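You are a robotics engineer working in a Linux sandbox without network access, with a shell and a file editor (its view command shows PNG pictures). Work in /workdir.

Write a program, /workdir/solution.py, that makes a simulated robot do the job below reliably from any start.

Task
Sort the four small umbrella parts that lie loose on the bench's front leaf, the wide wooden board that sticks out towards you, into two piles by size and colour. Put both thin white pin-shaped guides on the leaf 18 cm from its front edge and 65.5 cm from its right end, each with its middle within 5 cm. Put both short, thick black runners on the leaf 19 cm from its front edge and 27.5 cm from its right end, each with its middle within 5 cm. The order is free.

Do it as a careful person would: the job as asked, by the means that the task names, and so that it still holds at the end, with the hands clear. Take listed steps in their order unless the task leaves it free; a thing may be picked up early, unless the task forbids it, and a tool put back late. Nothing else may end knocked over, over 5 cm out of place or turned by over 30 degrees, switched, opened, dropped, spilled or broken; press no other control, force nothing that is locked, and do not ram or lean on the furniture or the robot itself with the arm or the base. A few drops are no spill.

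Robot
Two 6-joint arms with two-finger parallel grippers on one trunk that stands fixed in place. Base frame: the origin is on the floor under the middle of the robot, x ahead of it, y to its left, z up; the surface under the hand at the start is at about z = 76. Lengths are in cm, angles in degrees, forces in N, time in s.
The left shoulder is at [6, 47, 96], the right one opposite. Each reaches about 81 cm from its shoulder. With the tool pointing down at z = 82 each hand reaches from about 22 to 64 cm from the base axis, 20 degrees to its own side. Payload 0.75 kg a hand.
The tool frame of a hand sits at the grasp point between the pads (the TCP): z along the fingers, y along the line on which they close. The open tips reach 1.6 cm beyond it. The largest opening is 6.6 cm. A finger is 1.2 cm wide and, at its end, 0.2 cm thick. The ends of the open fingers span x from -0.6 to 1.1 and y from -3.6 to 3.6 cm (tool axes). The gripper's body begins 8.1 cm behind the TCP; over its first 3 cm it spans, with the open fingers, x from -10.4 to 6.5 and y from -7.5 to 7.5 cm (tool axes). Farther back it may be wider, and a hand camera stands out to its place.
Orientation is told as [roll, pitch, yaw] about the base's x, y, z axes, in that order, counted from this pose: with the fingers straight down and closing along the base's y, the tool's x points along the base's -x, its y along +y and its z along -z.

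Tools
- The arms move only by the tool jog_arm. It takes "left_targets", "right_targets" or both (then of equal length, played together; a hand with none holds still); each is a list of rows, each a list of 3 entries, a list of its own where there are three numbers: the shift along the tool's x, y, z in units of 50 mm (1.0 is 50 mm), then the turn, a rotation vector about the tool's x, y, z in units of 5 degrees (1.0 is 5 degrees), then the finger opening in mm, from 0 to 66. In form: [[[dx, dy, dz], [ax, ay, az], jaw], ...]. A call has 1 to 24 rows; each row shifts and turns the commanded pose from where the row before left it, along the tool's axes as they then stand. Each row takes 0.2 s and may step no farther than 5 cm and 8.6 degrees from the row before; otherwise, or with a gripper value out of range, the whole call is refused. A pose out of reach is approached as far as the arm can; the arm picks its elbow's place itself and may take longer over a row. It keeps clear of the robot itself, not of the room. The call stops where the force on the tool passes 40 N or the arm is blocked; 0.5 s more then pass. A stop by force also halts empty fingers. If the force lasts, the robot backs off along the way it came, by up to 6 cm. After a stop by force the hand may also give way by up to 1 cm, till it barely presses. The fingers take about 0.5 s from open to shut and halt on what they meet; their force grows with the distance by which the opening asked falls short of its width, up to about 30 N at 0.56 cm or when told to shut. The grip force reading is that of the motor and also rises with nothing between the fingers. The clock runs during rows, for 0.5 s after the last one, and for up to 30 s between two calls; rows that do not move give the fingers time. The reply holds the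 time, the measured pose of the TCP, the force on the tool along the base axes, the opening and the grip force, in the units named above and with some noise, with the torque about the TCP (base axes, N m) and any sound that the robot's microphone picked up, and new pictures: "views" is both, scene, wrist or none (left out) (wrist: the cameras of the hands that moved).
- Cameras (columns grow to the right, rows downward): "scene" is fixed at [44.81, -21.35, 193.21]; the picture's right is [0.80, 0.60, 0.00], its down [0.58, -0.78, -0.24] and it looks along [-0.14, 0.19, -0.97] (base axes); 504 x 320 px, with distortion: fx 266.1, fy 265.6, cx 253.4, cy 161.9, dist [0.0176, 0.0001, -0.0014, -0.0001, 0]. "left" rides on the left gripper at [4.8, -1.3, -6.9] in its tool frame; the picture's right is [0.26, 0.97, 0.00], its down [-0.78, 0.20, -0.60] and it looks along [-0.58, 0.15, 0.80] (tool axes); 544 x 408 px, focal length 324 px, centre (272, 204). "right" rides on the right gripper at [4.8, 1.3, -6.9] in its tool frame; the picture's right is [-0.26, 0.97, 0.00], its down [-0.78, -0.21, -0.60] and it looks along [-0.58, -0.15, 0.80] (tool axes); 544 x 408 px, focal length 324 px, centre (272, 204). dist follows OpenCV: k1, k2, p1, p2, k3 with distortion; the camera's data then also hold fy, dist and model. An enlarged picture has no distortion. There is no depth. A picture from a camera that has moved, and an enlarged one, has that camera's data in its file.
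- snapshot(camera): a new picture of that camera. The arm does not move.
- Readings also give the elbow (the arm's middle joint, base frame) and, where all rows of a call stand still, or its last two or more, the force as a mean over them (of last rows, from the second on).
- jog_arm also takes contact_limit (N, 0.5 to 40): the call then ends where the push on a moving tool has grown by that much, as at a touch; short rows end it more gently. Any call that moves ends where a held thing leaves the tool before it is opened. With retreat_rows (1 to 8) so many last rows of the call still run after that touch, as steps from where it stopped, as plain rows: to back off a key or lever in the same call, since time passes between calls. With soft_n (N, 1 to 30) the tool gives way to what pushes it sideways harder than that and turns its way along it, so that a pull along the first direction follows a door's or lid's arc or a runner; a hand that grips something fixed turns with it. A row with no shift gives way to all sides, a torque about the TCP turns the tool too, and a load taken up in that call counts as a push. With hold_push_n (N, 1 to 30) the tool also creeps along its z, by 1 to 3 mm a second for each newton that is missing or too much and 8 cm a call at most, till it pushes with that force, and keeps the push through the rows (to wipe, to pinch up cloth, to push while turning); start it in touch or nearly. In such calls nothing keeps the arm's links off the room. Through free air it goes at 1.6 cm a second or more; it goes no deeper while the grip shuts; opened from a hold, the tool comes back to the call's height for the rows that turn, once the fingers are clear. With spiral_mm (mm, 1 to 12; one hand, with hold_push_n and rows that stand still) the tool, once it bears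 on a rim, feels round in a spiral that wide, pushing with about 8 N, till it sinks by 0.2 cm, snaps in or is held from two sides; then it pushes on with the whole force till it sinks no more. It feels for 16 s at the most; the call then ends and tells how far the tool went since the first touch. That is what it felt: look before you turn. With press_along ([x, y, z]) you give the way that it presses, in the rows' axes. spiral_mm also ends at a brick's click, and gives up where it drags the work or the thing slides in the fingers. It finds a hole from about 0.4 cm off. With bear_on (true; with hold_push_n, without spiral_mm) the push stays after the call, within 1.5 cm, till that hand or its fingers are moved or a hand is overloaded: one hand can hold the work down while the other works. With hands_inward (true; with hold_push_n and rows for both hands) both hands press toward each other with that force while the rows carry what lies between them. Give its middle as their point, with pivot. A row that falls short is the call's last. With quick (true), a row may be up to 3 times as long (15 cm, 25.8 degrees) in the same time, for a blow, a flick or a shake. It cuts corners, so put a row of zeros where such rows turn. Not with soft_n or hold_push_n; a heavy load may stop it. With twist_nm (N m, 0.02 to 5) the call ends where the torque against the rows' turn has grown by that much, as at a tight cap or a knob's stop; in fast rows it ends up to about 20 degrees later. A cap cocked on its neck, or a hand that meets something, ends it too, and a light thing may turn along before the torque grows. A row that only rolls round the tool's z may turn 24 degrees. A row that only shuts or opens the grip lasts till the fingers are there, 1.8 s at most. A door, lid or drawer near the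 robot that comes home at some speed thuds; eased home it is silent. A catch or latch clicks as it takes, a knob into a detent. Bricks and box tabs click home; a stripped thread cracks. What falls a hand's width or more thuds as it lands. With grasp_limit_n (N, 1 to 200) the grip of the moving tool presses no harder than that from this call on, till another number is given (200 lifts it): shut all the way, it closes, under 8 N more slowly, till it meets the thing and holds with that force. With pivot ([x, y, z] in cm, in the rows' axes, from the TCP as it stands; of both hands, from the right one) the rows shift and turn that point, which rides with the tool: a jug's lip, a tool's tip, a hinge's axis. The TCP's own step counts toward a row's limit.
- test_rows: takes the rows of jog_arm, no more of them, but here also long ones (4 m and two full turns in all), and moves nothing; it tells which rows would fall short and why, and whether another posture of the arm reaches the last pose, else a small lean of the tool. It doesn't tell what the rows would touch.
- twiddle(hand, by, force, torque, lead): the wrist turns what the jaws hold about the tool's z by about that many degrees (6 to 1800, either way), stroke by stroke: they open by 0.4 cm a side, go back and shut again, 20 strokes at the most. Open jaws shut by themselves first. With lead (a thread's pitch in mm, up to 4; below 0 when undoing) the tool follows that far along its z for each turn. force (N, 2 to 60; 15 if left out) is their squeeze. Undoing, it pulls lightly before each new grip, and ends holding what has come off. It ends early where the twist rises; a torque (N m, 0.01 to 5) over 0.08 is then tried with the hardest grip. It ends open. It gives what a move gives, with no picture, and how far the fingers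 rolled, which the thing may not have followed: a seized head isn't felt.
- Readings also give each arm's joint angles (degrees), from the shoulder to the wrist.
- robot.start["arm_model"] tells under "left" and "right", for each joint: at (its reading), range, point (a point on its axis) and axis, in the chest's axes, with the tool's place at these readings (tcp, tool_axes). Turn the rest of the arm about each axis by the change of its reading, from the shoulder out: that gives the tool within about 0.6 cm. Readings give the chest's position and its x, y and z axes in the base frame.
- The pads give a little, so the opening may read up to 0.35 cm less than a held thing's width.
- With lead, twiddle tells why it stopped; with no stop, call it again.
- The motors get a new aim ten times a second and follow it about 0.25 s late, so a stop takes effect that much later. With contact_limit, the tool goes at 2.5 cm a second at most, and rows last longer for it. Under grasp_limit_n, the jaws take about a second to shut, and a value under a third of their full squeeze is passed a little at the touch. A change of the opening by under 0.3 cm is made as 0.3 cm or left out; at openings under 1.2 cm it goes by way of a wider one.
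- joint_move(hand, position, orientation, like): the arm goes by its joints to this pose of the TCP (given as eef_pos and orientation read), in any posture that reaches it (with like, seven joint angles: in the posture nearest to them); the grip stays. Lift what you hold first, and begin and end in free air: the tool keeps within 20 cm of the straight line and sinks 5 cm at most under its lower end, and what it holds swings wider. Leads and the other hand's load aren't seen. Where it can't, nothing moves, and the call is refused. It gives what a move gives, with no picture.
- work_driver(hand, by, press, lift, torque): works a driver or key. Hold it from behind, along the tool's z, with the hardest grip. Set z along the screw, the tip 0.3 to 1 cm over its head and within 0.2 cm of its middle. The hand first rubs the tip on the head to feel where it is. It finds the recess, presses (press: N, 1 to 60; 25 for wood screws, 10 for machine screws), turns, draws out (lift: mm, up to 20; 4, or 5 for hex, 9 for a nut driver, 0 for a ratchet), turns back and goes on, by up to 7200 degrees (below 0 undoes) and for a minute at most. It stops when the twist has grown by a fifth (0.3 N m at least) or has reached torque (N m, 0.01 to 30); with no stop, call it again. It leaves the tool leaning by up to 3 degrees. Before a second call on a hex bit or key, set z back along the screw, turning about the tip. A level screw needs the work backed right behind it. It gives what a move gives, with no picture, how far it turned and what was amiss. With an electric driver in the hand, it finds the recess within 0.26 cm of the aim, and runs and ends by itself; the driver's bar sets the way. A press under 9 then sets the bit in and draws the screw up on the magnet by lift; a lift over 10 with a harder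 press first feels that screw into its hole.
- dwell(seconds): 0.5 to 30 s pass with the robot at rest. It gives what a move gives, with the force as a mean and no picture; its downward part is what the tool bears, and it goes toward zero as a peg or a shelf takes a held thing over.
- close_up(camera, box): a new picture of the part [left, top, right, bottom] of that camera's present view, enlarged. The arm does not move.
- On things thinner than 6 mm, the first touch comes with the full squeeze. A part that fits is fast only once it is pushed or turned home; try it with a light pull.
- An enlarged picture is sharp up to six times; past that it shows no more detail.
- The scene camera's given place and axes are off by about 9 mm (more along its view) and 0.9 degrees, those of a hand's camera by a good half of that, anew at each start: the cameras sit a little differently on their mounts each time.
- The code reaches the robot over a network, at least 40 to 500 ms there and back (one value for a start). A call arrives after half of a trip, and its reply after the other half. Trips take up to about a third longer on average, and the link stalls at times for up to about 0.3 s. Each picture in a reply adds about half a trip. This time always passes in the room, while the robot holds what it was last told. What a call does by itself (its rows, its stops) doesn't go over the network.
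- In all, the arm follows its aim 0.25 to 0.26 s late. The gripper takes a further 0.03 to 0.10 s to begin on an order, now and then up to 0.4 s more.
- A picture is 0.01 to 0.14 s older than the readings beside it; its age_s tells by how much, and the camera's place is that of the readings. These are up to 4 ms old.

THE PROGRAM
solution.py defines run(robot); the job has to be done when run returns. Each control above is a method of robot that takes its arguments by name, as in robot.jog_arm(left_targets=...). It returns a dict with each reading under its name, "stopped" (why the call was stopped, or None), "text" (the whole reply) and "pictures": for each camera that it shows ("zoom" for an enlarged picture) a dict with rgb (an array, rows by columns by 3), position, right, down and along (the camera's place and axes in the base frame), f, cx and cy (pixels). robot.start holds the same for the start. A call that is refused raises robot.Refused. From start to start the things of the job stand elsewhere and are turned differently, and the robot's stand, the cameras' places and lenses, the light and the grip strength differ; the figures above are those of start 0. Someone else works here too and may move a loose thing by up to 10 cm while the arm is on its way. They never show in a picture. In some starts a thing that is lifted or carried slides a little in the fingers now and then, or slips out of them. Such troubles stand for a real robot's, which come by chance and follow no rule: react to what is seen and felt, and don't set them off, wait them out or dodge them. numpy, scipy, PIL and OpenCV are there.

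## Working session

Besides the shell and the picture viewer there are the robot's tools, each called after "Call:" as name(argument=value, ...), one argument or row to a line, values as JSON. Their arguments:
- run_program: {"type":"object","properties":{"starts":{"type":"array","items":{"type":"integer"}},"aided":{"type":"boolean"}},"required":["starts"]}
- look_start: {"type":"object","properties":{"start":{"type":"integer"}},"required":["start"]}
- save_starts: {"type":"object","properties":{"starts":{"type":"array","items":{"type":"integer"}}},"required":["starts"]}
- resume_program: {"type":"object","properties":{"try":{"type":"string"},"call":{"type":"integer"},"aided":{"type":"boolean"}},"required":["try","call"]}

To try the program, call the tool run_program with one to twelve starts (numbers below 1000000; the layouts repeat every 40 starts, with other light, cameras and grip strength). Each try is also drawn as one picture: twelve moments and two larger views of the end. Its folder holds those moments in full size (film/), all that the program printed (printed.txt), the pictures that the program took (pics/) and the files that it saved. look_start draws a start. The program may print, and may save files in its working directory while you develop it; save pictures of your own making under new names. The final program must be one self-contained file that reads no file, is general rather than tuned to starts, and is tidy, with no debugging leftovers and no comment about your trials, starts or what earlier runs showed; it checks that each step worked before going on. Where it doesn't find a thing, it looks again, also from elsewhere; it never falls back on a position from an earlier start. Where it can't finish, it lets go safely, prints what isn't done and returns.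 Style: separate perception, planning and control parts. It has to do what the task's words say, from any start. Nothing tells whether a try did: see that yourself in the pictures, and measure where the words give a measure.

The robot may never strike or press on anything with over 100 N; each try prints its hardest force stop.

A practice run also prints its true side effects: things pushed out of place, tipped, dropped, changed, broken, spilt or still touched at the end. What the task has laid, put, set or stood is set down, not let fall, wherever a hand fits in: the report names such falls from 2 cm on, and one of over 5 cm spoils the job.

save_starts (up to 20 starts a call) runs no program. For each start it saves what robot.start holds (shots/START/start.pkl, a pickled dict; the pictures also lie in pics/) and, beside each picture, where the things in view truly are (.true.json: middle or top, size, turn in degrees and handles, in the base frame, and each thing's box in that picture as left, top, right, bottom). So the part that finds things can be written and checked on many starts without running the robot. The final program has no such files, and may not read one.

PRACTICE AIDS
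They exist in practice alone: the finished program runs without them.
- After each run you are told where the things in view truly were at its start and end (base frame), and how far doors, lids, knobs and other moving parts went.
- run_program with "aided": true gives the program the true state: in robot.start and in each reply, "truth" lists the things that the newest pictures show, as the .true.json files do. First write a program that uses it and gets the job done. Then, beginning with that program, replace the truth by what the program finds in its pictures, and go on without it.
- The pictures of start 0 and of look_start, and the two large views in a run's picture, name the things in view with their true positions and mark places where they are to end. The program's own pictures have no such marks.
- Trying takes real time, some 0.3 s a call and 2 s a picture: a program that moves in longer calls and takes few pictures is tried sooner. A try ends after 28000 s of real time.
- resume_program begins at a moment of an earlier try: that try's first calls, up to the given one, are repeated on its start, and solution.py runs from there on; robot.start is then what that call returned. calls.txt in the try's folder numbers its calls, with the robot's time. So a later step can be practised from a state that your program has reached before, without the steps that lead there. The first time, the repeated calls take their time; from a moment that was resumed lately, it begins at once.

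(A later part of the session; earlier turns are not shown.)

```bash
cd /workdir/dev && cat build.sh && wc -l src/* && cat src/a_head* src/b_camera*
```

```text
#!/bin/bash
cd /workdir/dev; cat src/a_head.py src/b_camera.py src/c_perc.py src/d_plan.py src/e_ctrl.py src/f_job.py "$@" > ../solution.py; python -m py_compile ../solution.py && wc -l ../solution.py
  155 src/a_head.py
  210 src/b_camera.py
  267 src/c_perc.py
  308 src/d_plan.py
  209 src/e_ctrl.py
  270 src/f_job.py
 1419 total
"""Sort the loose umbrella parts on the bench's front leaf into two piles.

The scene camera finds the leaf's edges and the parts. A hand camera then finds
one part relative to the fingers, the hand carries it to its pile and sets it down
by touch, and the scene camera checks the result. This repeats till all are in place.

Lengths are in cm and angles in degrees, in the base frame unless said otherwise.
"""
import itertools
from dataclasses import dataclass, replace
from functools import lru_cache
from typing import Optional

import cv2
import numpy as np
from scipy import ndimage
from scipy.optimize import least_squares, minimize
from scipy.spatial import cKDTree
from scipy.spatial.transform import Rotation

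# ======================================================================================
# The job, its parts and the robot
# ======================================================================================

GUIDE, RUNNER = "guide", "runner"
PARTS_PER_PILE = 2
PILE_ON_LEAF = {GUIDE: (18.0, 65.5), RUNNER: (19.0, 27.5)}  # from front edge, right end
PILE_HAND = {GUIDE: "left", RUNNER: "right"}
PILE_SPREAD = {GUIDE: 1.6, RUNNER: 2.0}  # how far from a pile's middle its parts go
PILE_RADIUS = {GUIDE: 3.4, RUNNER: 3.8}  # the 5 cm allowed, less the error of measuring

BENCH_Z = 76.0
LEAF_DEPTH, LEAF_LENGTH = 31, 125  # roughly; they only bound the searches
CLUTTER_HEIGHT = 5.0  # of the stock that lies behind the leaf

# A part is a row of cylinders: (from, to) along its axis from its middle, and radius.
PROFILE = {GUIDE: ((-2.8, -2.3, 0.16), (-2.3, 2.35, 0.23), (2.35, 2.8, 0.4)),
           RUNNER: ((-1.6, 0.6, 0.8), (0.6, 1.6, 1.1))}
RUNNER_LENGTH = 3.2

TOOL_DOWN = np.diag([-1.0, 1.0, -1.0])
UP = np.array([0.0, 0.0, 1.0])
WIDE_OPEN = 6.6
TIP_Z = 1.6  # fingertips along the tool's z
PAD_X = 0.28  # middle of the pads along the tool's x
DECK_FRONT, DECK_TOP = 18.5, 83.5  # the robot's own deck, which carries the arms


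class Setback(Exception):
    """A step did not work; the leaf has to be looked at anew."""


@dataclass(eq=False)
class Part:
    """A part on the bench. Its heading points to its thick end; None if it stands."""
    kind: str
    xy: np.ndarray
    heading: Optional[float]
    score: float = 1.0

    @property
    def stands(self):
        return self.heading is None

    @property
    def axis(self):
        return UP if self.stands else np.append(direction(self.heading), 0.0)

    @property
    def middle(self):
        lying_height = np.mean([radius for _, _, radius in PROFILE[self.kind]])
        return np.append(self.xy, BENCH_Z + (RUNNER_LENGTH / 2 if self.stands else lying_height))

    def shifted(self, shift):
        return replace(self, xy=self.xy + shift)

    def resembles(self, other, within):
        """Whether the other may be this same part, seen no more than so far off."""
        if self.kind != other.kind or distance(self.xy, other.xy) > within:
            return False
        return self.kind == RUNNER or abs(wrapped(self.heading - other.heading, 180.0)) < 25.0

    def cylinders(self, rings=2, corners=16):
        """Points on the surface, one array for each of the part's cylinders."""
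        side = np.array([1.0, 0.0, 0.0]) if self.stands else UP
        angle = np.linspace(0, 2 * np.pi, corners, endpoint=False)[:, None]
        circle = np.cos(angle) * side + np.sin(angle) * np.cross(self.axis, side)
        middle, axis = self.middle, self.axis
        return [np.vstack([middle + at * axis + radius * circle
                           for at in np.linspace(begin, end, rings)])
                for begin, end, radius in PROFILE[self.kind]]

    def surface(self):
        return np.vstack(self.cylinders(rings=8, corners=10))


@dataclass(eq=False)
class Pose:
    """A tool frame: the TCP's position and the tool's axes as columns."""
    position: np.ndarray
    axes: np.ndarray

    def to_base(self, points):
        return self.position + np.asarray(points) @ self.axes.T

    def to_tool(self, points):
        return (np.asarray(points) - self.position) @ self.axes

    def raised(self, height):
        return Pose(self.position + height * UP, self.axes)

    def towards(self, other, share):
        turn = rotation(share * rotation_vector(other.axes @ self.axes.T))
        return Pose(self.position + share * (other.position - self.position), turn @ self.axes)


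def direction(heading):
    return np.array([np.cos(np.radians(heading)), np.sin(np.radians(heading))])


def heading_of(vector):
    return float(np.degrees(np.arctan2(vector[1], vector[0])))


def wrapped(angle, period=360.0):
    return (angle + period / 2) % period - period / 2


def distance(a, b):
    return float(np.linalg.norm(np.subtract(a, b)))


def rotation(vector):
    return Rotation.from_rotvec(vector, degrees=True).as_matrix()


def rotation_vector(matrix):
    return Rotation.from_matrix(matrix).as_rotvec(degrees=True)


def tool_axes(roll_pitch_yaw):
    return Rotation.from_euler("xyz", roll_pitch_yaw, degrees=True).as_matrix() @ TOOL_DOWN


def finger_section(side, opening, back):
    """Corners of a finger's cross-section, this far back from its tip, in the tool frame.

    The order is: outer and inner one on the camera's side, inner and outer one opposite.
    """
    near, far = 0.78 + 0.2 * back, -0.19 - 0.36 * back
    inner, outer = opening / 2 + 0.1 * back, opening / 2 + 0.2 + 0.45 * back
    corners = [(near, outer), (near, inner), (far, inner), (far, outer)]
    return np.array([(x, side * y, TIP_Z - back) for x, y in corners])


# ======================================================================================
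# Perception
# ======================================================================================

@dataclass(eq=False)
class View:
    """A picture with its camera; axes holds right, down and along as columns."""
    rgb: np.ndarray
    position: np.ndarray
    axes: np.ndarray
    focal: np.ndarray
    centre: np.ndarray
    dist: np.ndarray
    hidden: Optional[np.ndarray] = None  # pixels that the fingers cover

    @classmethod
    def of(cls, picture):
        dist = picture.get("dist")
        return cls(rgb=np.asarray(picture["rgb"]),
                   position=np.array(picture["position"], float),
                   axes=np.column_stack([picture[name] for name in ("right", "down", "along")]),
                   focal=np.array([picture["f"], picture.get("fy") or picture["f"]]),
                   centre=np.array([picture["cx"], picture["cy"]]) - 0.5,
                   dist=np.zeros(5) if dist is None else np.array(dist, float))

    @property
    def size(self):
        return np.array(self.rgb.shape[1::-1])

    def project(self, points):
        local = (np.asarray(points) - self.position) @ self.axes
        depth = np.maximum(local[..., 2], 0.1)
        x, y = local[..., 0] / depth, local[..., 1] / depth
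        if self.dist.any():
            k1, k2, p1, p2, k3 = self.dist
            r2 = x * x + y * y
            radial = 1 + r2 * (k1 + r2 * (k2 + r2 * k3))
            x, y = (x * radial + 2 * p1 * x * y + p2 * (r2 + 2 * x * x),
                    y * radial + 2 * p2 * x * y + p1 * (r2 + 2 * y * y))
        return np.stack([x, y], axis=-1) * self.focal + self.centre

    def shows(self, xy, margin=0.0):
        """Whether the bench is in the picture this far all round a place."""
        ring = [np.append(xy + margin * direction(angle), BENCH_Z) for angle in range(0, 360, 45)]
        pixels = self.project(ring)
        if not np.all((pixels >= 0) & (pixels <= self.size - 1)):
            return False
        return self.hidden is None or not self.hidden[tuple(pixels.astype(int).T[::-1])].any()


def sample(image, pixels):
    return cv2.remap(image, pixels.astype(np.float32), None, cv2.INTER_LINEAR)


class TopView:
    """A picture laid onto a square of a level plane; rows run along x, columns along y."""

    def __init__(self, view, middle, reach, cell, height=0.0):
        self.cell = cell
        self.origin = np.asarray(middle, float) - reach
        count = int(2 * reach / cell) + 1
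        self.places = self.origin + cell * np.moveaxis(np.indices((count, count)), 0, -1)
        level = np.full((count, count, 1), BENCH_Z + height)
        pixels = view.project(np.concatenate([self.places, level], axis=-1))
        smooth = cv2.GaussianBlur(view.rgb.astype(np.float32), (0, 0), 0.7)
        self.rgb = sample(smooth, pixels)
        shown = np.ones(view.rgb.shape[:2], np.float32)
        if view.hidden is not None:
            shown[view.hidden] = 0
        self.shown = sample(shown, pixels) > 0.99

    def disc(self, diameter):
        size = 2 * int(round(diameter / self.cell / 2)) + 1
        return cv2.getStructuringElement(cv2.MORPH_ELLIPSE, (size, size))

    def levelled(self, layer, operation, diameter):
        """A layer without its bright (MORPH_OPEN) or dark (MORPH_CLOSE) details."""
        return cv2.morphologyEx(cv2.blur(layer, (3, 3)), operation, self.disc(diameter))

    def opened(self, mask, diameter):
        return cv2.morphologyEx(mask.astype(np.uint8), cv2.MORPH_OPEN, self.disc(diameter)) > 0

    def closed(self, mask, diameter):
        return cv2.morphologyEx(mask.astype(np.uint8), cv2.MORPH_CLOSE, self.disc(diameter)) > 0


def tint(rgb):
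    """High for the wood, about half that in a shadow, and low for anything grey."""
    return rgb[..., 0] - 0.9 * rgb[..., 1]


def redness(rgb):
    """About 0.4 for the wood, lit or shaded, and 0 for anything grey."""
    return (rgb[..., 0] - rgb[..., 1]) / (rgb[..., 0] + 15.0)


# ---- The leaf ------------------------------------------------------------------------

@dataclass(eq=False)
class Leaf:
    """The leaf's front right corner, its axes (rows: backwards, leftwards), and the
    places on the bench that other things take up."""
    corner: np.ndarray
    axes: np.ndarray
    clutter: Optional[np.ndarray] = None
    end_shows: bool = True  # if not, the corner is only where the picture ends

    def place(self, from_front, from_right):
        return self.corner + np.array([from_front, from_right]) @ self.axes

    def measure(self, xy):
        return (xy - self.corner) @ self.axes.T

    def pile(self, kind):
        return self.place(*PILE_ON_LEAF[kind])

    def shifted(self, shift):
        return replace(self, corner=self.corner + shift, clutter=self.clutter + shift)

    def ending_at(self, xy):
        return replace(self, corner=self.place(0.0, self.measure(xy)[1]))

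    def spans(self, places):
        """Which of these places lie between the leaf's front and back."""
        from_front = self.measure(places)[..., 0]
        return (from_front > 1.5) & (from_front < LEAF_DEPTH - 3.0)

    def is_free(self, places, overhang=1.0):
        """Which of these places lie on the bench and beside the clutter."""
        free = np.all(self.measure(places) > -overhang, axis=-1)
        return free & (cKDTree(self.clutter).query(places, distance_upper_bound=2.0)[0] > 1.3)


def densest(values, width):
    """Mask of the largest group of values that lie within this width."""
    ordered = np.sort(np.append(values, np.inf))
    counts = np.searchsorted(ordered, ordered + width) - np.arange(len(ordered))
    low = ordered[np.argmax(counts)]
    return (values >= low) & (values <= low + width)


class Wood:
    """The largest stretch of wood in a top view, and its edges."""

    def __init__(self, top):
        self.top = top
        red = redness(top.rgb) * top.shown
        reddish = red > 0.55 * np.median(np.append(red[red > 0.2], 0.4))
        labels, _ = ndimage.label(top.closed(top.opened(reddish, 1.0), 1.0))
        self.mask = labels == 1 + np.argmax(np.bincount(labels.ravel(), minlength=2)[1:])

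    def _rim(self, axis):
        """Where the wood begins along x (axis 0) or y (axis 1), with something darker before it."""
        top, gap = self.top, int(round(1.0 / self.top.cell))
        red = top.rgb[..., 0]
        first = self.mask & (np.cumsum(self.mask, axis) == 1)
        darker_before = np.roll(red, gap, axis) < np.roll(red, -gap, axis)
        inside = ndimage.binary_erosion(top.shown, iterations=gap)
        return top.places[first & darker_before & inside] - top.cell / 2

    def front_edge(self):
        """A point on the front edge and the leaf's axes, or None if too little of it shows."""
        rim = self._rim(0)
        groups = [densest(rim @ direction(angle), 0.8) for angle in np.arange(-30, 30, 0.25)]
        edge = rim[max(groups, key=np.count_nonzero)]
        if len(edge) * self.top.cell < 40.0:
            return None
        turn = -np.degrees(np.arctan(np.polyfit(edge[:, 1], edge[:, 0], 1)[0]))
        return edge.mean(axis=0), np.array([direction(turn), direction(turn + 90)])

    def right_end(self, leaf):
        """A point on the leaf's right end, or None if too little of it shows."""
        rim = self._rim(1)
        rim = rim[leaf.spans(rim)]
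        edge = rim[densest(leaf.measure(rim)[:, 1], 0.8)]
        return edge.mean(axis=0) if len(edge) * self.top.cell >= 4.0 else None


def find_leaf(view):
    """The leaf in a whole scene picture, or None if its front edge doesn't show."""
    top = TopView(view, middle=(60.0, 0.0), reach=90.0, cell=0.25)
    wood = Wood(top)
    front = wood.front_edge()
    if front is None:
        return None
    leaf = Leaf(*front)
    end = wood.right_end(leaf)
    if end is None:
        shown = top.places[wood.mask & leaf.spans(top.places)]
        leaf = replace(leaf.ending_at(shown[np.argmin(shown[:, 1])]), end_shows=False)
    else:
        leaf = leaf.ending_at(end)
    on_bench = np.all(leaf.measure(top.places) > [3.0, 1.5], axis=-1) & top.shown
    return replace(leaf, clutter=find_clutter(top, on_bench, np.median(top.rgb[wood.mask], axis=0)))


def find_clutter(top, on_bench, wood_colour):
    """The places taken up by dark things larger than any part, with their thin or shiny ends."""
    grey = redness(top.rgb) / redness(wood_colour)
    dark = (grey < 0.55) & (top.rgb[..., 0] < 0.6 * wood_colour[0])
    labels, _ = ndimage.label(top.opened(top.closed(dark & on_bench, 0.5), 0.5))
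    large = (np.bincount(labels.ravel()) * top.cell ** 2 > 25)[labels] & (labels > 0)
    ground_tint = top.levelled(tint(top.rgb), cv2.MORPH_CLOSE, 10.0)
    not_wood = tint(top.rgb) < 0.55 * np.maximum(ground_tint, 0.85 * tint(wood_colour))
    whole = ndimage.binary_dilation(large, iterations=int(10 / top.cell),
                                    mask=top.closed((not_wood | large) & on_bench, 0.5))
    clutter = ndimage.binary_fill_holes(top.closed(whole, 2.0))
    return top.places[::2, ::2][clutter[::2, ::2]]
```

```bash
cd /workdir/dev && cat src/c_perc* src/d_plan*
```

```text
# ---- The parts -----------------------------------------------------------------------

GUESS_SCORE, LIKELY_SCORE, SURE_SCORE = 0.33, 0.55, 0.72  # of an outline's match, 0 to 1


def ramp(values, none_at, full_at):
    return np.clip((values - none_at) / (full_at - none_at), 0.0, 1.0)


def white_streaks(top):
    """How much each cell looks thin and white (0 to 1), and the cells where one can tell."""
    red, blue = top.rgb[..., 0], top.rgb[..., 2]
    ground_red, ground_blue = (top.levelled(layer, cv2.MORPH_OPEN, 1.7) for layer in (red, blue))
    rise = blue - ground_blue
    peak = np.maximum(cv2.dilate(rise, top.disc(1.3)), 25.0 + 0.2 * ground_blue)
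    evidence = ramp(rise / peak, 0.25, 0.65) * ramp(redness(top.rgb), 0.3, 0.2)
    return evidence, top.shown & (ground_red > 40.0)


def black_spots(top):
    """How much each cell looks small and black (0 to 1), and the cells where one can tell.

    Shadows and knots keep more of the wood's tint than black things do.
    """
    red, tinted = top.rgb[..., 0], tint(top.rgb)
    ground_red, ground_tint = (np.maximum(top.levelled(layer, cv2.MORPH_CLOSE, 4.5), 1.0)
                               for layer in (red, tinted))
    evidence = ramp(tinted / ground_tint, 0.65, 0.3) * ramp(red / ground_red, 0.9, 0.75)
    return evidence, top.shown & (ground_tint > 10.0 + 0.15 * ground_red)


class PartFinder:
    """Finds parts of one kind round a place by matching their outlines to a picture."""
    EVIDENCE = {GUIDE: white_streaks, RUNNER: black_spots}
    PLANE_HEIGHT = {GUIDE: 0.3, RUNNER: 1.8}
    HEADINGS = {GUIDE: [*range(0, 180, 6)], RUNNER: [None, *range(0, 360, 45)]}
    RIM = 0.4  # the band round an outline that ought to be bare

    def __init__(self, view, kind, middle, reach, cell, range_play=0.0):
        """range_play is the share by which the camera's distance from the bench may be off."""
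        self.view, self.kind, self.range_play = view, kind, range_play
        self.middle = np.asarray(middle, float)
        self.top = TopView(view, middle, reach, cell, self.PLANE_HEIGHT[kind])
        evidence, telling = self.EVIDENCE[kind](self.top)
        self.layers = [(evidence * telling).astype(np.float32), telling.astype(np.float32)]

    def _outline(self, part, shift=0.0):
        """The first cell of a patch, and how much of its cells the part and its rim cover."""
        eye, plane = self.view.position, BENCH_Z + self.PLANE_HEIGHT[self.kind]
        rays = np.array(part.cylinders()) + shift - eye
        xy = eye[:2] + rays[..., :2] * (plane - eye[2]) / np.minimum(rays[..., 2:], -1.0)
        cells = (xy - self.top.origin) / self.top.cell
        border = self.RIM / self.top.cell + 2
        first = np.floor(cells.min(axis=(0, 1)) - border).astype(int)
        shape = np.ceil(cells.max(axis=(0, 1)) + border).astype(int) - first
        fine = np.zeros(3 * shape, np.uint8)
        for points in 3 * (cells - first) + 1:
            hull = cv2.convexHull(np.round(16 * points[:, ::-1]).astype(np.int32))
            cv2.fillConvexPoly(fine, hull, 255, shift=4)
        inside = cv2.resize(fine, shape[::-1], interpolation=cv2.INTER_AREA) / np.float32(255)
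        return first, inside, cv2.dilate(inside, self.top.disc(2 * self.RIM)) - inside

    @staticmethod
    def _contrast(inside, rim, total):
        """The mean evidence inside an outline less that on its rim; less if much is hidden."""
        (covered, told), (spilt, rim_told) = total(inside), total(rim)
        return (covered / np.maximum(told, 0.7 * inside.sum())
                + (rim_told - spilt) / np.maximum(rim_told, 0.55 * rim.sum()) - 1.0)

    def _match(self, part, shift):
        """An outline's score, and by how many cells the evidence prevails inside it."""
        first, inside, rim = self._outline(part, shift)
        move = np.float32([[1, 0, -first[1]], [0, 1, -first[0]]])
        evidence, telling = (cv2.warpAffine(layer, move, inside.shape[::-1]) for layer in self.layers)
        score = self._contrast(inside, rim, lambda mask: (np.vdot(mask, evidence), np.vdot(mask, telling)))
        return score, np.vdot(inside, 2 * evidence - telling)

    def _score_map(self, heading):
        """The scores of a part with this heading cell by cell, and its place at the first."""
        first, inside, rim = self._outline(Part(self.kind, self.middle, heading))
        scores = self._contrast(inside, rim, lambda mask: [
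            cv2.filter2D(layer, -1, mask, borderType=cv2.BORDER_CONSTANT) for layer in self.layers])
        return scores, self.middle - self.top.cell * (first + np.array(inside.shape) // 2)

    def _shows_bore(self, point):
        """How plainly (0 to 1) the dark bore of a runner standing there shows in its top."""
        ring = np.array([np.append(direction(angle), 0.0) for angle in range(0, 360, 20)])
        pixels = self.view.project(point + RUNNER_LENGTH / 2 * UP + [0.25 * ring, 0.72 * ring])
        green = sample(self.view.rgb, pixels)[..., 1]
        bore, face = np.median(green[0]), np.percentile(green[1], 20)
        return ramp((face + 8.0) / (bore + 8.0), 1.4, 2.2)

    def _fit(self, guess):
        """The part that matches best near a guess, and its shift along the line of sight."""
        def varied(change):
            heading = None if guess.stands else guess.heading + 20.0 * change[2]
            part = replace(guess, xy=guess.xy + change[:2], heading=heading)
            return part, self.range_play * np.tanh(change[3]) * (part.middle - self.view.position)

        def misfit(change):
            score, gain = self._match(*varied(change))
            return 0.05 * change[3] ** 2 - score - gain / area

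        area = self._outline(guess)[1].sum()
        simplex = 0.3 * np.vstack([np.zeros(4), np.eye(4)])
        result = minimize(misfit, np.zeros(4), method="Nelder-Mead",
                          options=dict(initial_simplex=simplex, xatol=0.03, fatol=0.003, maxfev=200))
        part, shift = varied(result.x)
        bonus = 0.1 * self._shows_bore(part.middle + shift) if part.stands else 0.0
        return replace(part, score=float(self._match(part, shift)[0] + bonus)), shift

    def _cells(self, part, shift):
        """The cells that a part covers."""
        first, inside, _ = self._outline(part, shift)
        move = np.float32([[1, 0, first[1]], [0, 1, first[0]]])
        return cv2.dilate(cv2.warpAffine(inside, move, self.top.shown.shape[::-1]), None) > 0

    def find(self, where, most=5):
        """The likely parts at the places for which where() is true."""
        headings = self.HEADINGS[self.kind]
        maps = [self._score_map(heading) for heading in headings]
        peaks = np.max([scores for scores, _ in maps], axis=0)
        peaks[peaks > GUESS_SCORE] *= where(self.top.places[peaks > GUESS_SCORE])
        parts = []
        for _ in range(most):
            cell = np.unravel_index(np.argmax(peaks), peaks.shape)
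            if peaks[cell] <= GUESS_SCORE:
                break
            guesses = [Part(self.kind, first + self.top.cell * np.array(cell), heading, scores[cell])
                       for heading, (scores, first) in zip(headings, maps)]
            lying = plainest_first(guess for guess in guesses if not guess.stands)[0]
            guesses = [lying, replace(lying, heading=lying.heading + 180.0),
                       *(guess for guess in guesses if guess.stands)]
            part, shift = max(map(self._fit, guesses), key=lambda fit: fit[0].score)
            covered = self._cells(part, shift)
            peaks[covered | (np.linalg.norm(self.top.places - self.top.places[cell], axis=-1) < 0.7)] = 0
            if part.score >= LIKELY_SCORE and where(part.xy):
                parts.append(part)
                self.layers = [layer * ~covered for layer in self.layers]
        return parts


def plainest_first(parts):
    return sorted(parts, key=lambda part: -part.score)


def parts_from_above(view, middle, leaf):
    """The parts that lie wholly within a close-up of the scene camera."""
    finders = [PartFinder(view, kind, middle, reach=23.0, cell=0.1) for kind in PROFILE]
    return [part for finder in finders for part in finder.find(leaf.is_free)
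            if view.shows(part.xy, margin=3.0)]


def parts_from_hand(view, middle, reach, leaf):
    """The parts that a hand camera shows within this reach of a place."""
    def where(places):
        return (np.linalg.norm(places - middle, axis=-1) < reach) & leaf.is_free(places, overhang=5.0)

    finders = [PartFinder(view, kind, middle, reach + 6.0, cell=0.07, range_play=0.3)
               for kind in PROFILE]
    return [part for finder in finders for part in finder.find(where)]


def recognise(target, expected, seen, within):
    """Which of the parts seen is the target, or None.

    It is the one whose shift also lays the other expected parts best over those seen.
    """
    def misfit(candidate):
        shift = candidate.xy - target.xy
        gaps = [min([2.5] + [distance(part.xy, other.xy + shift)
                             for other in expected if other.kind == part.kind])
                for part in seen if part.score >= SURE_SCORE]
        return sum(gaps) + np.linalg.norm(shift) / within - 5.0 * min(candidate.score, 0.8)

    return min((part for part in seen if part.resembles(target, within)), key=misfit, default=None)


# ---- The hand cameras ----------------------------------------------------------------

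class HandCamera:
    """A hand's camera. Its true place on the hand is found from the open fingers it shows."""

    def __init__(self, picture, pose):
        view = View.of(picture)
        self.mount = replace(view, position=pose.to_tool(view.position), axes=pose.axes.T @ view.axes)
        self.shades = []
        self.view(picture, pose)

    def _finger_edges(self, offsets):
        """Pixels on the fingers' outlines and the outward normals, for a camera this far off."""
        pixels, normals = [], []
        for side in (-1, 1):
            tip, root = (finger_section(side, WIDE_OPEN, back) for back in (0.0, 2.7))
            for begin, end in ((root[0], tip[0]), (tip[1], tip[2]), (tip[2], root[2])):
                line = self.mount.project(np.linspace(begin, end, 10)[1:-1] - offsets[..., None, :])
                normal = np.gradient(line, axis=-2)[..., ::-1] * [-side, side]
                pixels.append(line)
                normals.append(normal / np.linalg.norm(normal, axis=-1, keepdims=True))
        return np.concatenate(pixels, axis=-2), np.concatenate(normals, axis=-2)

    def _mount_offset(self):
        """How far the camera sits from its given place, in the tool frame."""
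        shade = np.mean(self.shades, axis=0)

        def step(pixels, normals, width):
            return sample(shade, pixels + width * normals) - sample(shade, pixels - width * normals)

        grid = np.array(list(itertools.product(np.linspace(-1.5, 1.5, 26), repeat=3)))
        offset = grid[np.argmax(np.tanh(4 * step(*self._finger_edges(grid), 3.0)).mean(axis=1))]
        for span in (5, 3):
            pixels, normals = self._finger_edges(offset)
            ways = np.arange(-span, span, 0.25)
            steps = step(pixels + ways[:, None, None] * normals, normals, 0.5)
            edges = pixels + ways[steps.argmax(axis=0), None] * normals
            weights = ramp(steps.max(axis=0), 0.03, 0.1)

            def misfit(offset):
                gaps = np.sum((self._finger_edges(offset)[0] - edges) * normals, axis=1)
                return np.append(weights * gaps, offset / 0.5)

            offset = least_squares(misfit, offset, loss="soft_l1").x
        self.res = np.percentile(np.abs(misfit(offset)[:-3]), [50, 90])
        return offset

    def view(self, picture, pose):
        """The view of a picture taken in this pose with the fingers wide open."""
        rgb = np.asarray(picture["rgb"])
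        if len(self.shades) < 6:
            self.shades.append(np.log(cv2.GaussianBlur(rgb[..., 0].astype(np.float32), (0, 0), 1) + 40))
            self.offset = self._mount_offset()
        hidden = np.zeros(rgb.shape[:2], np.uint8)
        for side in (-1, 1):
            corners = np.vstack([finger_section(side, WIDE_OPEN, back) for back in (0.0, 7.5)])
            hull = cv2.convexHull(self.mount.project(corners - self.offset).astype(np.int32))
            cv2.fillConvexPoly(hidden, hull, 1)
        return replace(self.mount, rgb=rgb, hidden=cv2.dilate(hidden, np.ones((9, 9))) > 0,
                       position=pose.to_base(self.mount.position + self.offset),
                       axes=pose.axes @ self.mount.axes)


@dataclass(eq=False)
class Sighting:
    """Where a part seemed to be, and where the camera and the TCP then were."""
    part: Part
    eye: np.ndarray
    tcp: np.ndarray


def triangulate(sightings):
    """The part where the lines of sight meet, once the hand's unknown tilt is allowed for."""
    part = sightings[-1].part
    tilt_error, sight_error = 3.0, 0.4

    def misfit(unknown):
        middle, tilt = np.append(unknown[:2], part.middle[2]), unknown[2:]
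        misses = [tilt / tilt_error]
        for sighting in sightings:
            if sighting.part.stands == part.stands:
                seen = sighting.part.middle - sighting.eye
                due = sighting.tcp + (middle - sighting.tcp) @ rotation(tilt) - sighting.eye
                misses.append(np.degrees(np.cross(seen, due) / (seen @ due)) / sight_error)
        return np.concatenate(misses)

    return replace(part, xy=least_squares(misfit, np.append(part.xy, np.zeros(3))).x[:2])


# ======================================================================================
# Planning
# ======================================================================================

WRIST_TO_TCP = 20.0
LEAST_REACH, EASY_REACH, HARD_REACH, FULL_REACH = 22.0, 53.0, 58.3, 59.7  # shoulder to wrist
MAX_WRIST_TURN = 115.0  # from the line shoulder to hand
MAX_TURN = 155.0  # in one move, so that the shorter way round is the right one
ROOM_WANTED = 1.5  # between the hand and other things
PASSING_HEIGHT = RUNNER_LENGTH + 1.1  # clears a standing runner
CARRY_HEIGHT = 2.5
RELAY_COST = 50.0  # of having the other hand bring a part nearer first
STYLES = ((0, 0), (0, 0), (-16, -30), (8, 30), (-24, 0))  # preferred pitch and turn, try by try


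@dataclass(eq=False)
class Layout:
    """The leaf and the parts found on it."""
    leaf: Leaf
    parts: list

    def shifted(self, shift):
        return Layout(self.leaf.shifted(shift), [part.shifted(shift) for part in self.parts])

    def including(self, parts, same_within):
        """The layout with the plainest of the old and the newly seen parts."""
        fresh = [part for part in parts
                 if not any(part.resembles(old, same_within) and old.score >= part.score
                            for old in self.parts)]
        kept = [old for old in self.parts if not any(old.resembles(part, same_within) for part in fresh)]
        ranked = [plainest_first(part for part in kept + fresh if part.kind == kind) for kind in PROFILE]
        return Layout(self.leaf, [part for parts in ranked for part in parts[:PARTS_PER_PILE]])

    def sure(self):
        return Layout(self.leaf, [part for part in self.parts if part.score >= SURE_SCORE])

    def strangers(self, parts, within):
        """Those of the plainly seen parts that the layout doesn't have there."""
        return [part for part in parts if part.score >= SURE_SCORE and self.leaf.is_free(part.xy)
                and not any(part.resembles(own, within) for own in self.parts)]

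    def missing(self, score=SURE_SCORE):
        """The kinds of which too few parts have been seen this plainly."""
        kinds = [part.kind for part in self.parts if part.score >= score]
        return [kind for kind in PROFILE if kinds.count(kind) < PARTS_PER_PILE]

    def way_left(self, part):
        return distance(part.xy, self.leaf.pile(part.kind))

    def misplaced(self):
        """Indices of the parts still to be moved: tall ones first, of each kind the nearer one."""
        order = sorted(self.parts, key=lambda part: (part.score < SURE_SCORE, part.kind == GUIDE,
                                                     self.way_left(part)))
        return [self.parts.index(part) for part in order if self.way_left(part) > PILE_RADIUS[part.kind]]

    def obstacles(self, index, more=()):
        """What is in the way of a hand that moves this part."""
        return Obstacles([*self.parts[:index], *self.parts[index + 1:], *more], self.leaf.clutter)


def places_to_search(leaf, hints):
    """The hints and then places all over the leaf, those between the piles first."""
    grid = [leaf.place(from_front, from_right) for from_front in range(1, LEAF_DEPTH + 5, 3)
            for from_right in range(1, LEAF_LENGTH, 3)]
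    between = (leaf.pile(GUIDE) + leaf.pile(RUNNER)) / 2
    return [*hints, *sorted(grid, key=lambda place: distance(place, between))]


@lru_cache(maxsize=None)
def hand_points(opening):
    """Points on the fingers and on the underside of the gripper, in the tool frame."""
    sections = [finger_section(side, opening, back)
                for side in (-1, 1) for back in (0.0, 0.7, 1.5, 2.3, 3.2, 4.2, 5.5)]
    middles = [(section + np.roll(section, 1, axis=0)) / 2 for section in sections]
    rail = itertools.product((-3.0, 3.0), (-7.5, -4.0, 4.0, 7.5), (-8.1,))
    bracket = itertools.product((-10.4, -7.0), (-3.5, 0.0, 3.5), (-8.1,))
    camera = itertools.product((4.0, 6.5), (-3.0, 0.0, 3.0), (-6.5,))
    return np.vstack(sections + middles + [list(rail), list(bracket), list(camera)])


class Obstacles:
    """What a hand has to keep clear of: other parts, the clutter and the robot's deck."""

    def __init__(self, parts, clutter):
        self.parts = cKDTree(np.vstack([np.empty((0, 3))] + [part.surface() for part in parts]))
        self.clutter = cKDTree(clutter)

    def room(self, points):
        """The least distance of these points from any obstacle."""
        beside_clutter = self.clutter.query(points[:, :2], distance_upper_bound=10.0)[0]
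        gaps = [self.parts.query(points)[0],
                np.maximum(beside_clutter, points[:, 2] - BENCH_Z - CLUTTER_HEIGHT),
                np.maximum(points[:, 0] - DECK_FRONT, points[:, 2] - DECK_TOP)]
        return float(np.min(gaps))

    def crowding(self, points, wanted=ROOM_WANTED):
        """A cost that grows as the points get less room than wanted."""
        return 150.0 * max(0.0, 1.0 - self.room(points) / wanted) ** 2


@dataclass(eq=False)
class Grasp:
    """A way to hold a part. The tool is pitched about the line on which the fingers close,
    rolled across that line and then turned about the vertical."""
    part: Part
    roll: float
    pitch: float
    yaw: float
    cost: float = 0.0

    @property
    def opening(self):
        return 2.4 if self.part.kind == GUIDE else 4.0

    @property
    def widths(self):
        """The least and the greatest opening that means the part is held."""
        return (0.15, 0.95) if self.part.kind == GUIDE else (1.0, 2.5)

    def pose(self):
        """The tool's pose: a guide's middle between the tips, a runner's crown between the pads."""
        part = self.part
        if part.kind == GUIDE:
            along_part, along_tool = 0.0, 1.25
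        else:
            along_part, along_tool = (1.0, 0.3) if part.stands else (0.8, 0.7)
        lean = Rotation.from_euler("yxz", [self.pitch, self.roll, self.yaw], degrees=True)
        axes = lean.as_matrix() @ TOOL_DOWN
        return Pose(part.middle + along_part * part.axis - axes @ [PAD_X, 0.0, along_tool], axes)

    def over(self, height, stand_back=0.0):
        """The pose drawn back along the tool till the wide open tips are this high."""
        pose = self.pose()
        lowest = pose.to_base(hand_points(WIDE_OPEN))[:, 2].min()
        back = (BENCH_Z + height - lowest) / -pose.axes[2, 2]
        sideways = np.append(-stand_back * direction(self.yaw), 0.0)
        return Pose(pose.to_base([0.0, 0.0, -back]) + sideways, pose.axes)

    def touching(self, opening):
        """The pose, raised where a fingertip would otherwise be below the bench."""
        pose = self.pose()
        return pose.raised(max(0.0, BENCH_Z - pose.to_base(hand_points(opening))[:, 2].min()))

    def far_look(self):
        return self.over(12.0, stand_back=4.0)

    def near_look(self):
        return self.over(PASSING_HEIGHT + 0.3, stand_back=0.0 if self.part.stands else 1.5)

    def entry(self):
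        return self.over(PASSING_HEIGHT)


def stretch(shoulder, pose):
    return distance(pose.to_base([0.0, 0.0, -WRIST_TO_TCP]), shoulder)


def strain(shoulder, pose):
    """A cost for stretching the arm, whose friction then reads as a large force."""
    reach = stretch(shoulder, pose)
    return np.inf if reach > HARD_REACH else 1.2 * max(0.0, reach - EASY_REACH) ** 2


def body_clears_bench(pose):
    points = hand_points(0.0)
    return pose.to_base(points[points[:, 2] < -6])[:, 2].min() > BENCH_Z + 2.2


def cheapest(options, extra_cost):
    """The option with the least sum of its own cost and an extra cost, which may be infinite."""
    best = None
    for option in sorted(options, key=lambda option: option.cost):
        if best is not None and option.cost >= best.cost:
            break
        total = option.cost + extra_cost(option)
        if total < (np.inf if best is None else best.cost):
            best = replace(option, cost=total)
    return best


def plan_grasp(shoulder, part, goal, obstacles, style=STYLES[0], like=None):
    """The most upright grasp that has room and is in reach, also at the goal; or None.

    Far parts need a leaning tool; a lying part may also be taken a little askew, as the
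    fingers turn it into line. With like, grasps close to that one are preferred.
    """
    outward = heading_of(part.xy - shoulder[:2])
    if part.stands:
        yaws = [(outward + turn, 0.0) for turn in range(-110, 111, 10)]
        rolls = (0,)
    else:
        skews = (0, -12, 12, -24, 24) if part.kind == GUIDE else (0, -12, 12)
        yaws = [(part.heading + flip + skew, skew) for flip in (0, 180) for skew in skews]
        rolls = range(-24, 25, 4)
    options = []
    for (yaw, skew), pitch, roll in itertools.product(yaws, range(-44, 29, 4), rolls):
        yaw, lean = outward + wrapped(yaw - outward), pitch - style[0]
        cost = (0.4 * abs(lean) + 0.02 * lean ** 2 + abs(roll) + 0.1 * roll ** 2
                + 0.9 * abs(skew) + 0.06 * abs(yaw - 0.6 * outward - style[1]))
        if like is not None:
            cost += 0.4 * distance([roll, pitch, yaw], [like.roll, like.pitch, like.yaw])
        slack = 0.0 if like is None else 10.0
        if abs(yaw - outward) <= MAX_WRIST_TURN + slack and abs(yaw) <= MAX_TURN + slack:
            options.append(Grasp(part, roll, pitch, yaw, cost))

    def extra_cost(grasp):
        pose = grasp.pose()
        cost = strain(shoulder, pose)
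        if cost == np.inf or not body_clears_bench(pose):
            return np.inf
        release = Grasp(replace(part, xy=goal), 0.0, grasp.pitch, heading_of(goal - shoulder[:2]))
        return (max(cost, strain(shoulder, grasp.far_look()), strain(shoulder, release.pose()))
                + obstacles.crowding(pose.to_base(hand_points(grasp.opening))))

    return cheapest(options, extra_cost)


@dataclass(eq=False)
class Errand:
    """A hand's task: to take a part of the layout to within a radius of a place on the leaf.

    With a spread, the part goes that far beyond the place, so that the next one fits
    beside it on the near side.
    """
    side: str
    index: int
    place: tuple
    radius: float = 2.7
    spread: float = 0.0
    room: float = ROOM_WANTED


def plan_errand(shoulders, layout, index):
    """The errand that brings a part to its pile, or nearer to the hand that can; or None."""
    part, leaf, obstacles = layout.parts[index], layout.leaf, layout.obstacles(index)
    first = sum(layout.parts[other].kind == part.kind for other in layout.misplaced()) > 1
    between_arms = (9.0, leaf.measure(np.mean(list(shoulders.values()), axis=0)[:2])[1])
    options = []
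    for side in shoulders:
        options.append((0.0 if side == PILE_HAND[part.kind] else RELAY_COST,
                        Errand(side, index, PILE_ON_LEAF[part.kind], spread=first * PILE_SPREAD[part.kind])))
        if side != PILE_HAND[part.kind] and distance(part.xy, leaf.place(*between_arms)) > 7.0:
            options.append((RELAY_COST, Errand(side, index, between_arms, radius=5.0, room=3.0)))
    costs = []
    for cost, errand in options:
        grasp = plan_grasp(shoulders[errand.side], part, leaf.place(*errand.place), obstacles)
        costs.append(np.inf if grasp is None else cost + grasp.cost)
    return options[np.argmin(costs)][1] if min(costs) < np.inf else None


def plan_release(shoulder, grasp, middle, errand, obstacles):
    """How to set the held part down near the middle of an errand's place, or None."""
    begin = grasp.pose()
    outward = heading_of(middle - shoulder[:2])
    onward = heading_of(middle - grasp.part.xy)
    steps = np.linspace(-errand.radius, errand.radius, 13)
    shifts = [np.array(shift) for shift in itertools.product(steps, steps)
              if np.hypot(*shift) <= errand.radius]
    options = []
    for turn in range(-180, 181, 15):
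        yaw = grasp.yaw + turn
        if abs(yaw - outward) > MAX_WRIST_TURN or max(abs(turn), abs(yaw)) > MAX_TURN:
            continue
        part, wish = grasp.part, errand.spread * direction(onward)
        if not part.stands:
            part = replace(part, heading=yaw + 180.0 * round((part.heading - grasp.yaw) / 180))
        if part.kind == GUIDE:
            wish = errand.spread * direction(onward + wrapped(yaw + 90 - onward, 180.0))
        options += [Grasp(replace(part, xy=middle + shift), 0.0, grasp.pitch, yaw,
                          cost=8.0 * distance(shift, wish) + 0.03 * abs(turn)
                          + 0.04 * abs(yaw - outward))
                    for shift in shifts]

    def extra_cost(release):
        pose = release.pose()
        if any(stretch(shoulder, begin.towards(pose, share)) > HARD_REACH for share in (0.3, 0.6)):
            return np.inf
        points = np.vstack([pose.to_base(hand_points(release.opening)), release.part.surface()])
        return strain(shoulder, pose) + obstacles.crowding(points, errand.room)

    return cheapest(options, extra_cost)


def plan_carry_height(grasp, release, obstacles):
    """How high to lift the part: no higher than its straight way needs."""
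    begin, end = grasp.pose(), release.pose()
    points = np.vstack([hand_points(grasp.widths[1]), begin.to_tool(grasp.part.surface())])
    way = [begin.towards(end, share).raised(CARRY_HEIGHT) for share in np.linspace(0, 1, 30)]
    rooms = [obstacles.room(pose.to_base(points)) for pose in way]
    enough = min(ROOM_WANTED, rooms[0] - 0.1, rooms[-1] - 0.1)
    return CARRY_HEIGHT if min(rooms) >= max(enough, 0.8) else PASSING_HEIGHT


def plan_lookout(shoulder, place):
    """A stance whose far and near looks show a place, or None if none is in easy reach."""
    for pitch in (0, -15, -30):
        stance = Grasp(Part(GUIDE, place, 0.0), 0, pitch, heading_of(place - shoulder[:2]))
        if LEAST_REACH < stretch(shoulder, stance.far_look()) < EASY_REACH + 2.0:
            return stance
    return None


def parking_pose(shoulder, aside=0.0):
    """A pose beside the work, out of the scene camera's way."""
    outward = np.sign(shoulder[1]) * (23.0 + aside)
    return Pose(np.append(shoulder[:2] + 23.0 * direction(outward), BENCH_Z + 22.0), TOOL_DOWN)
```

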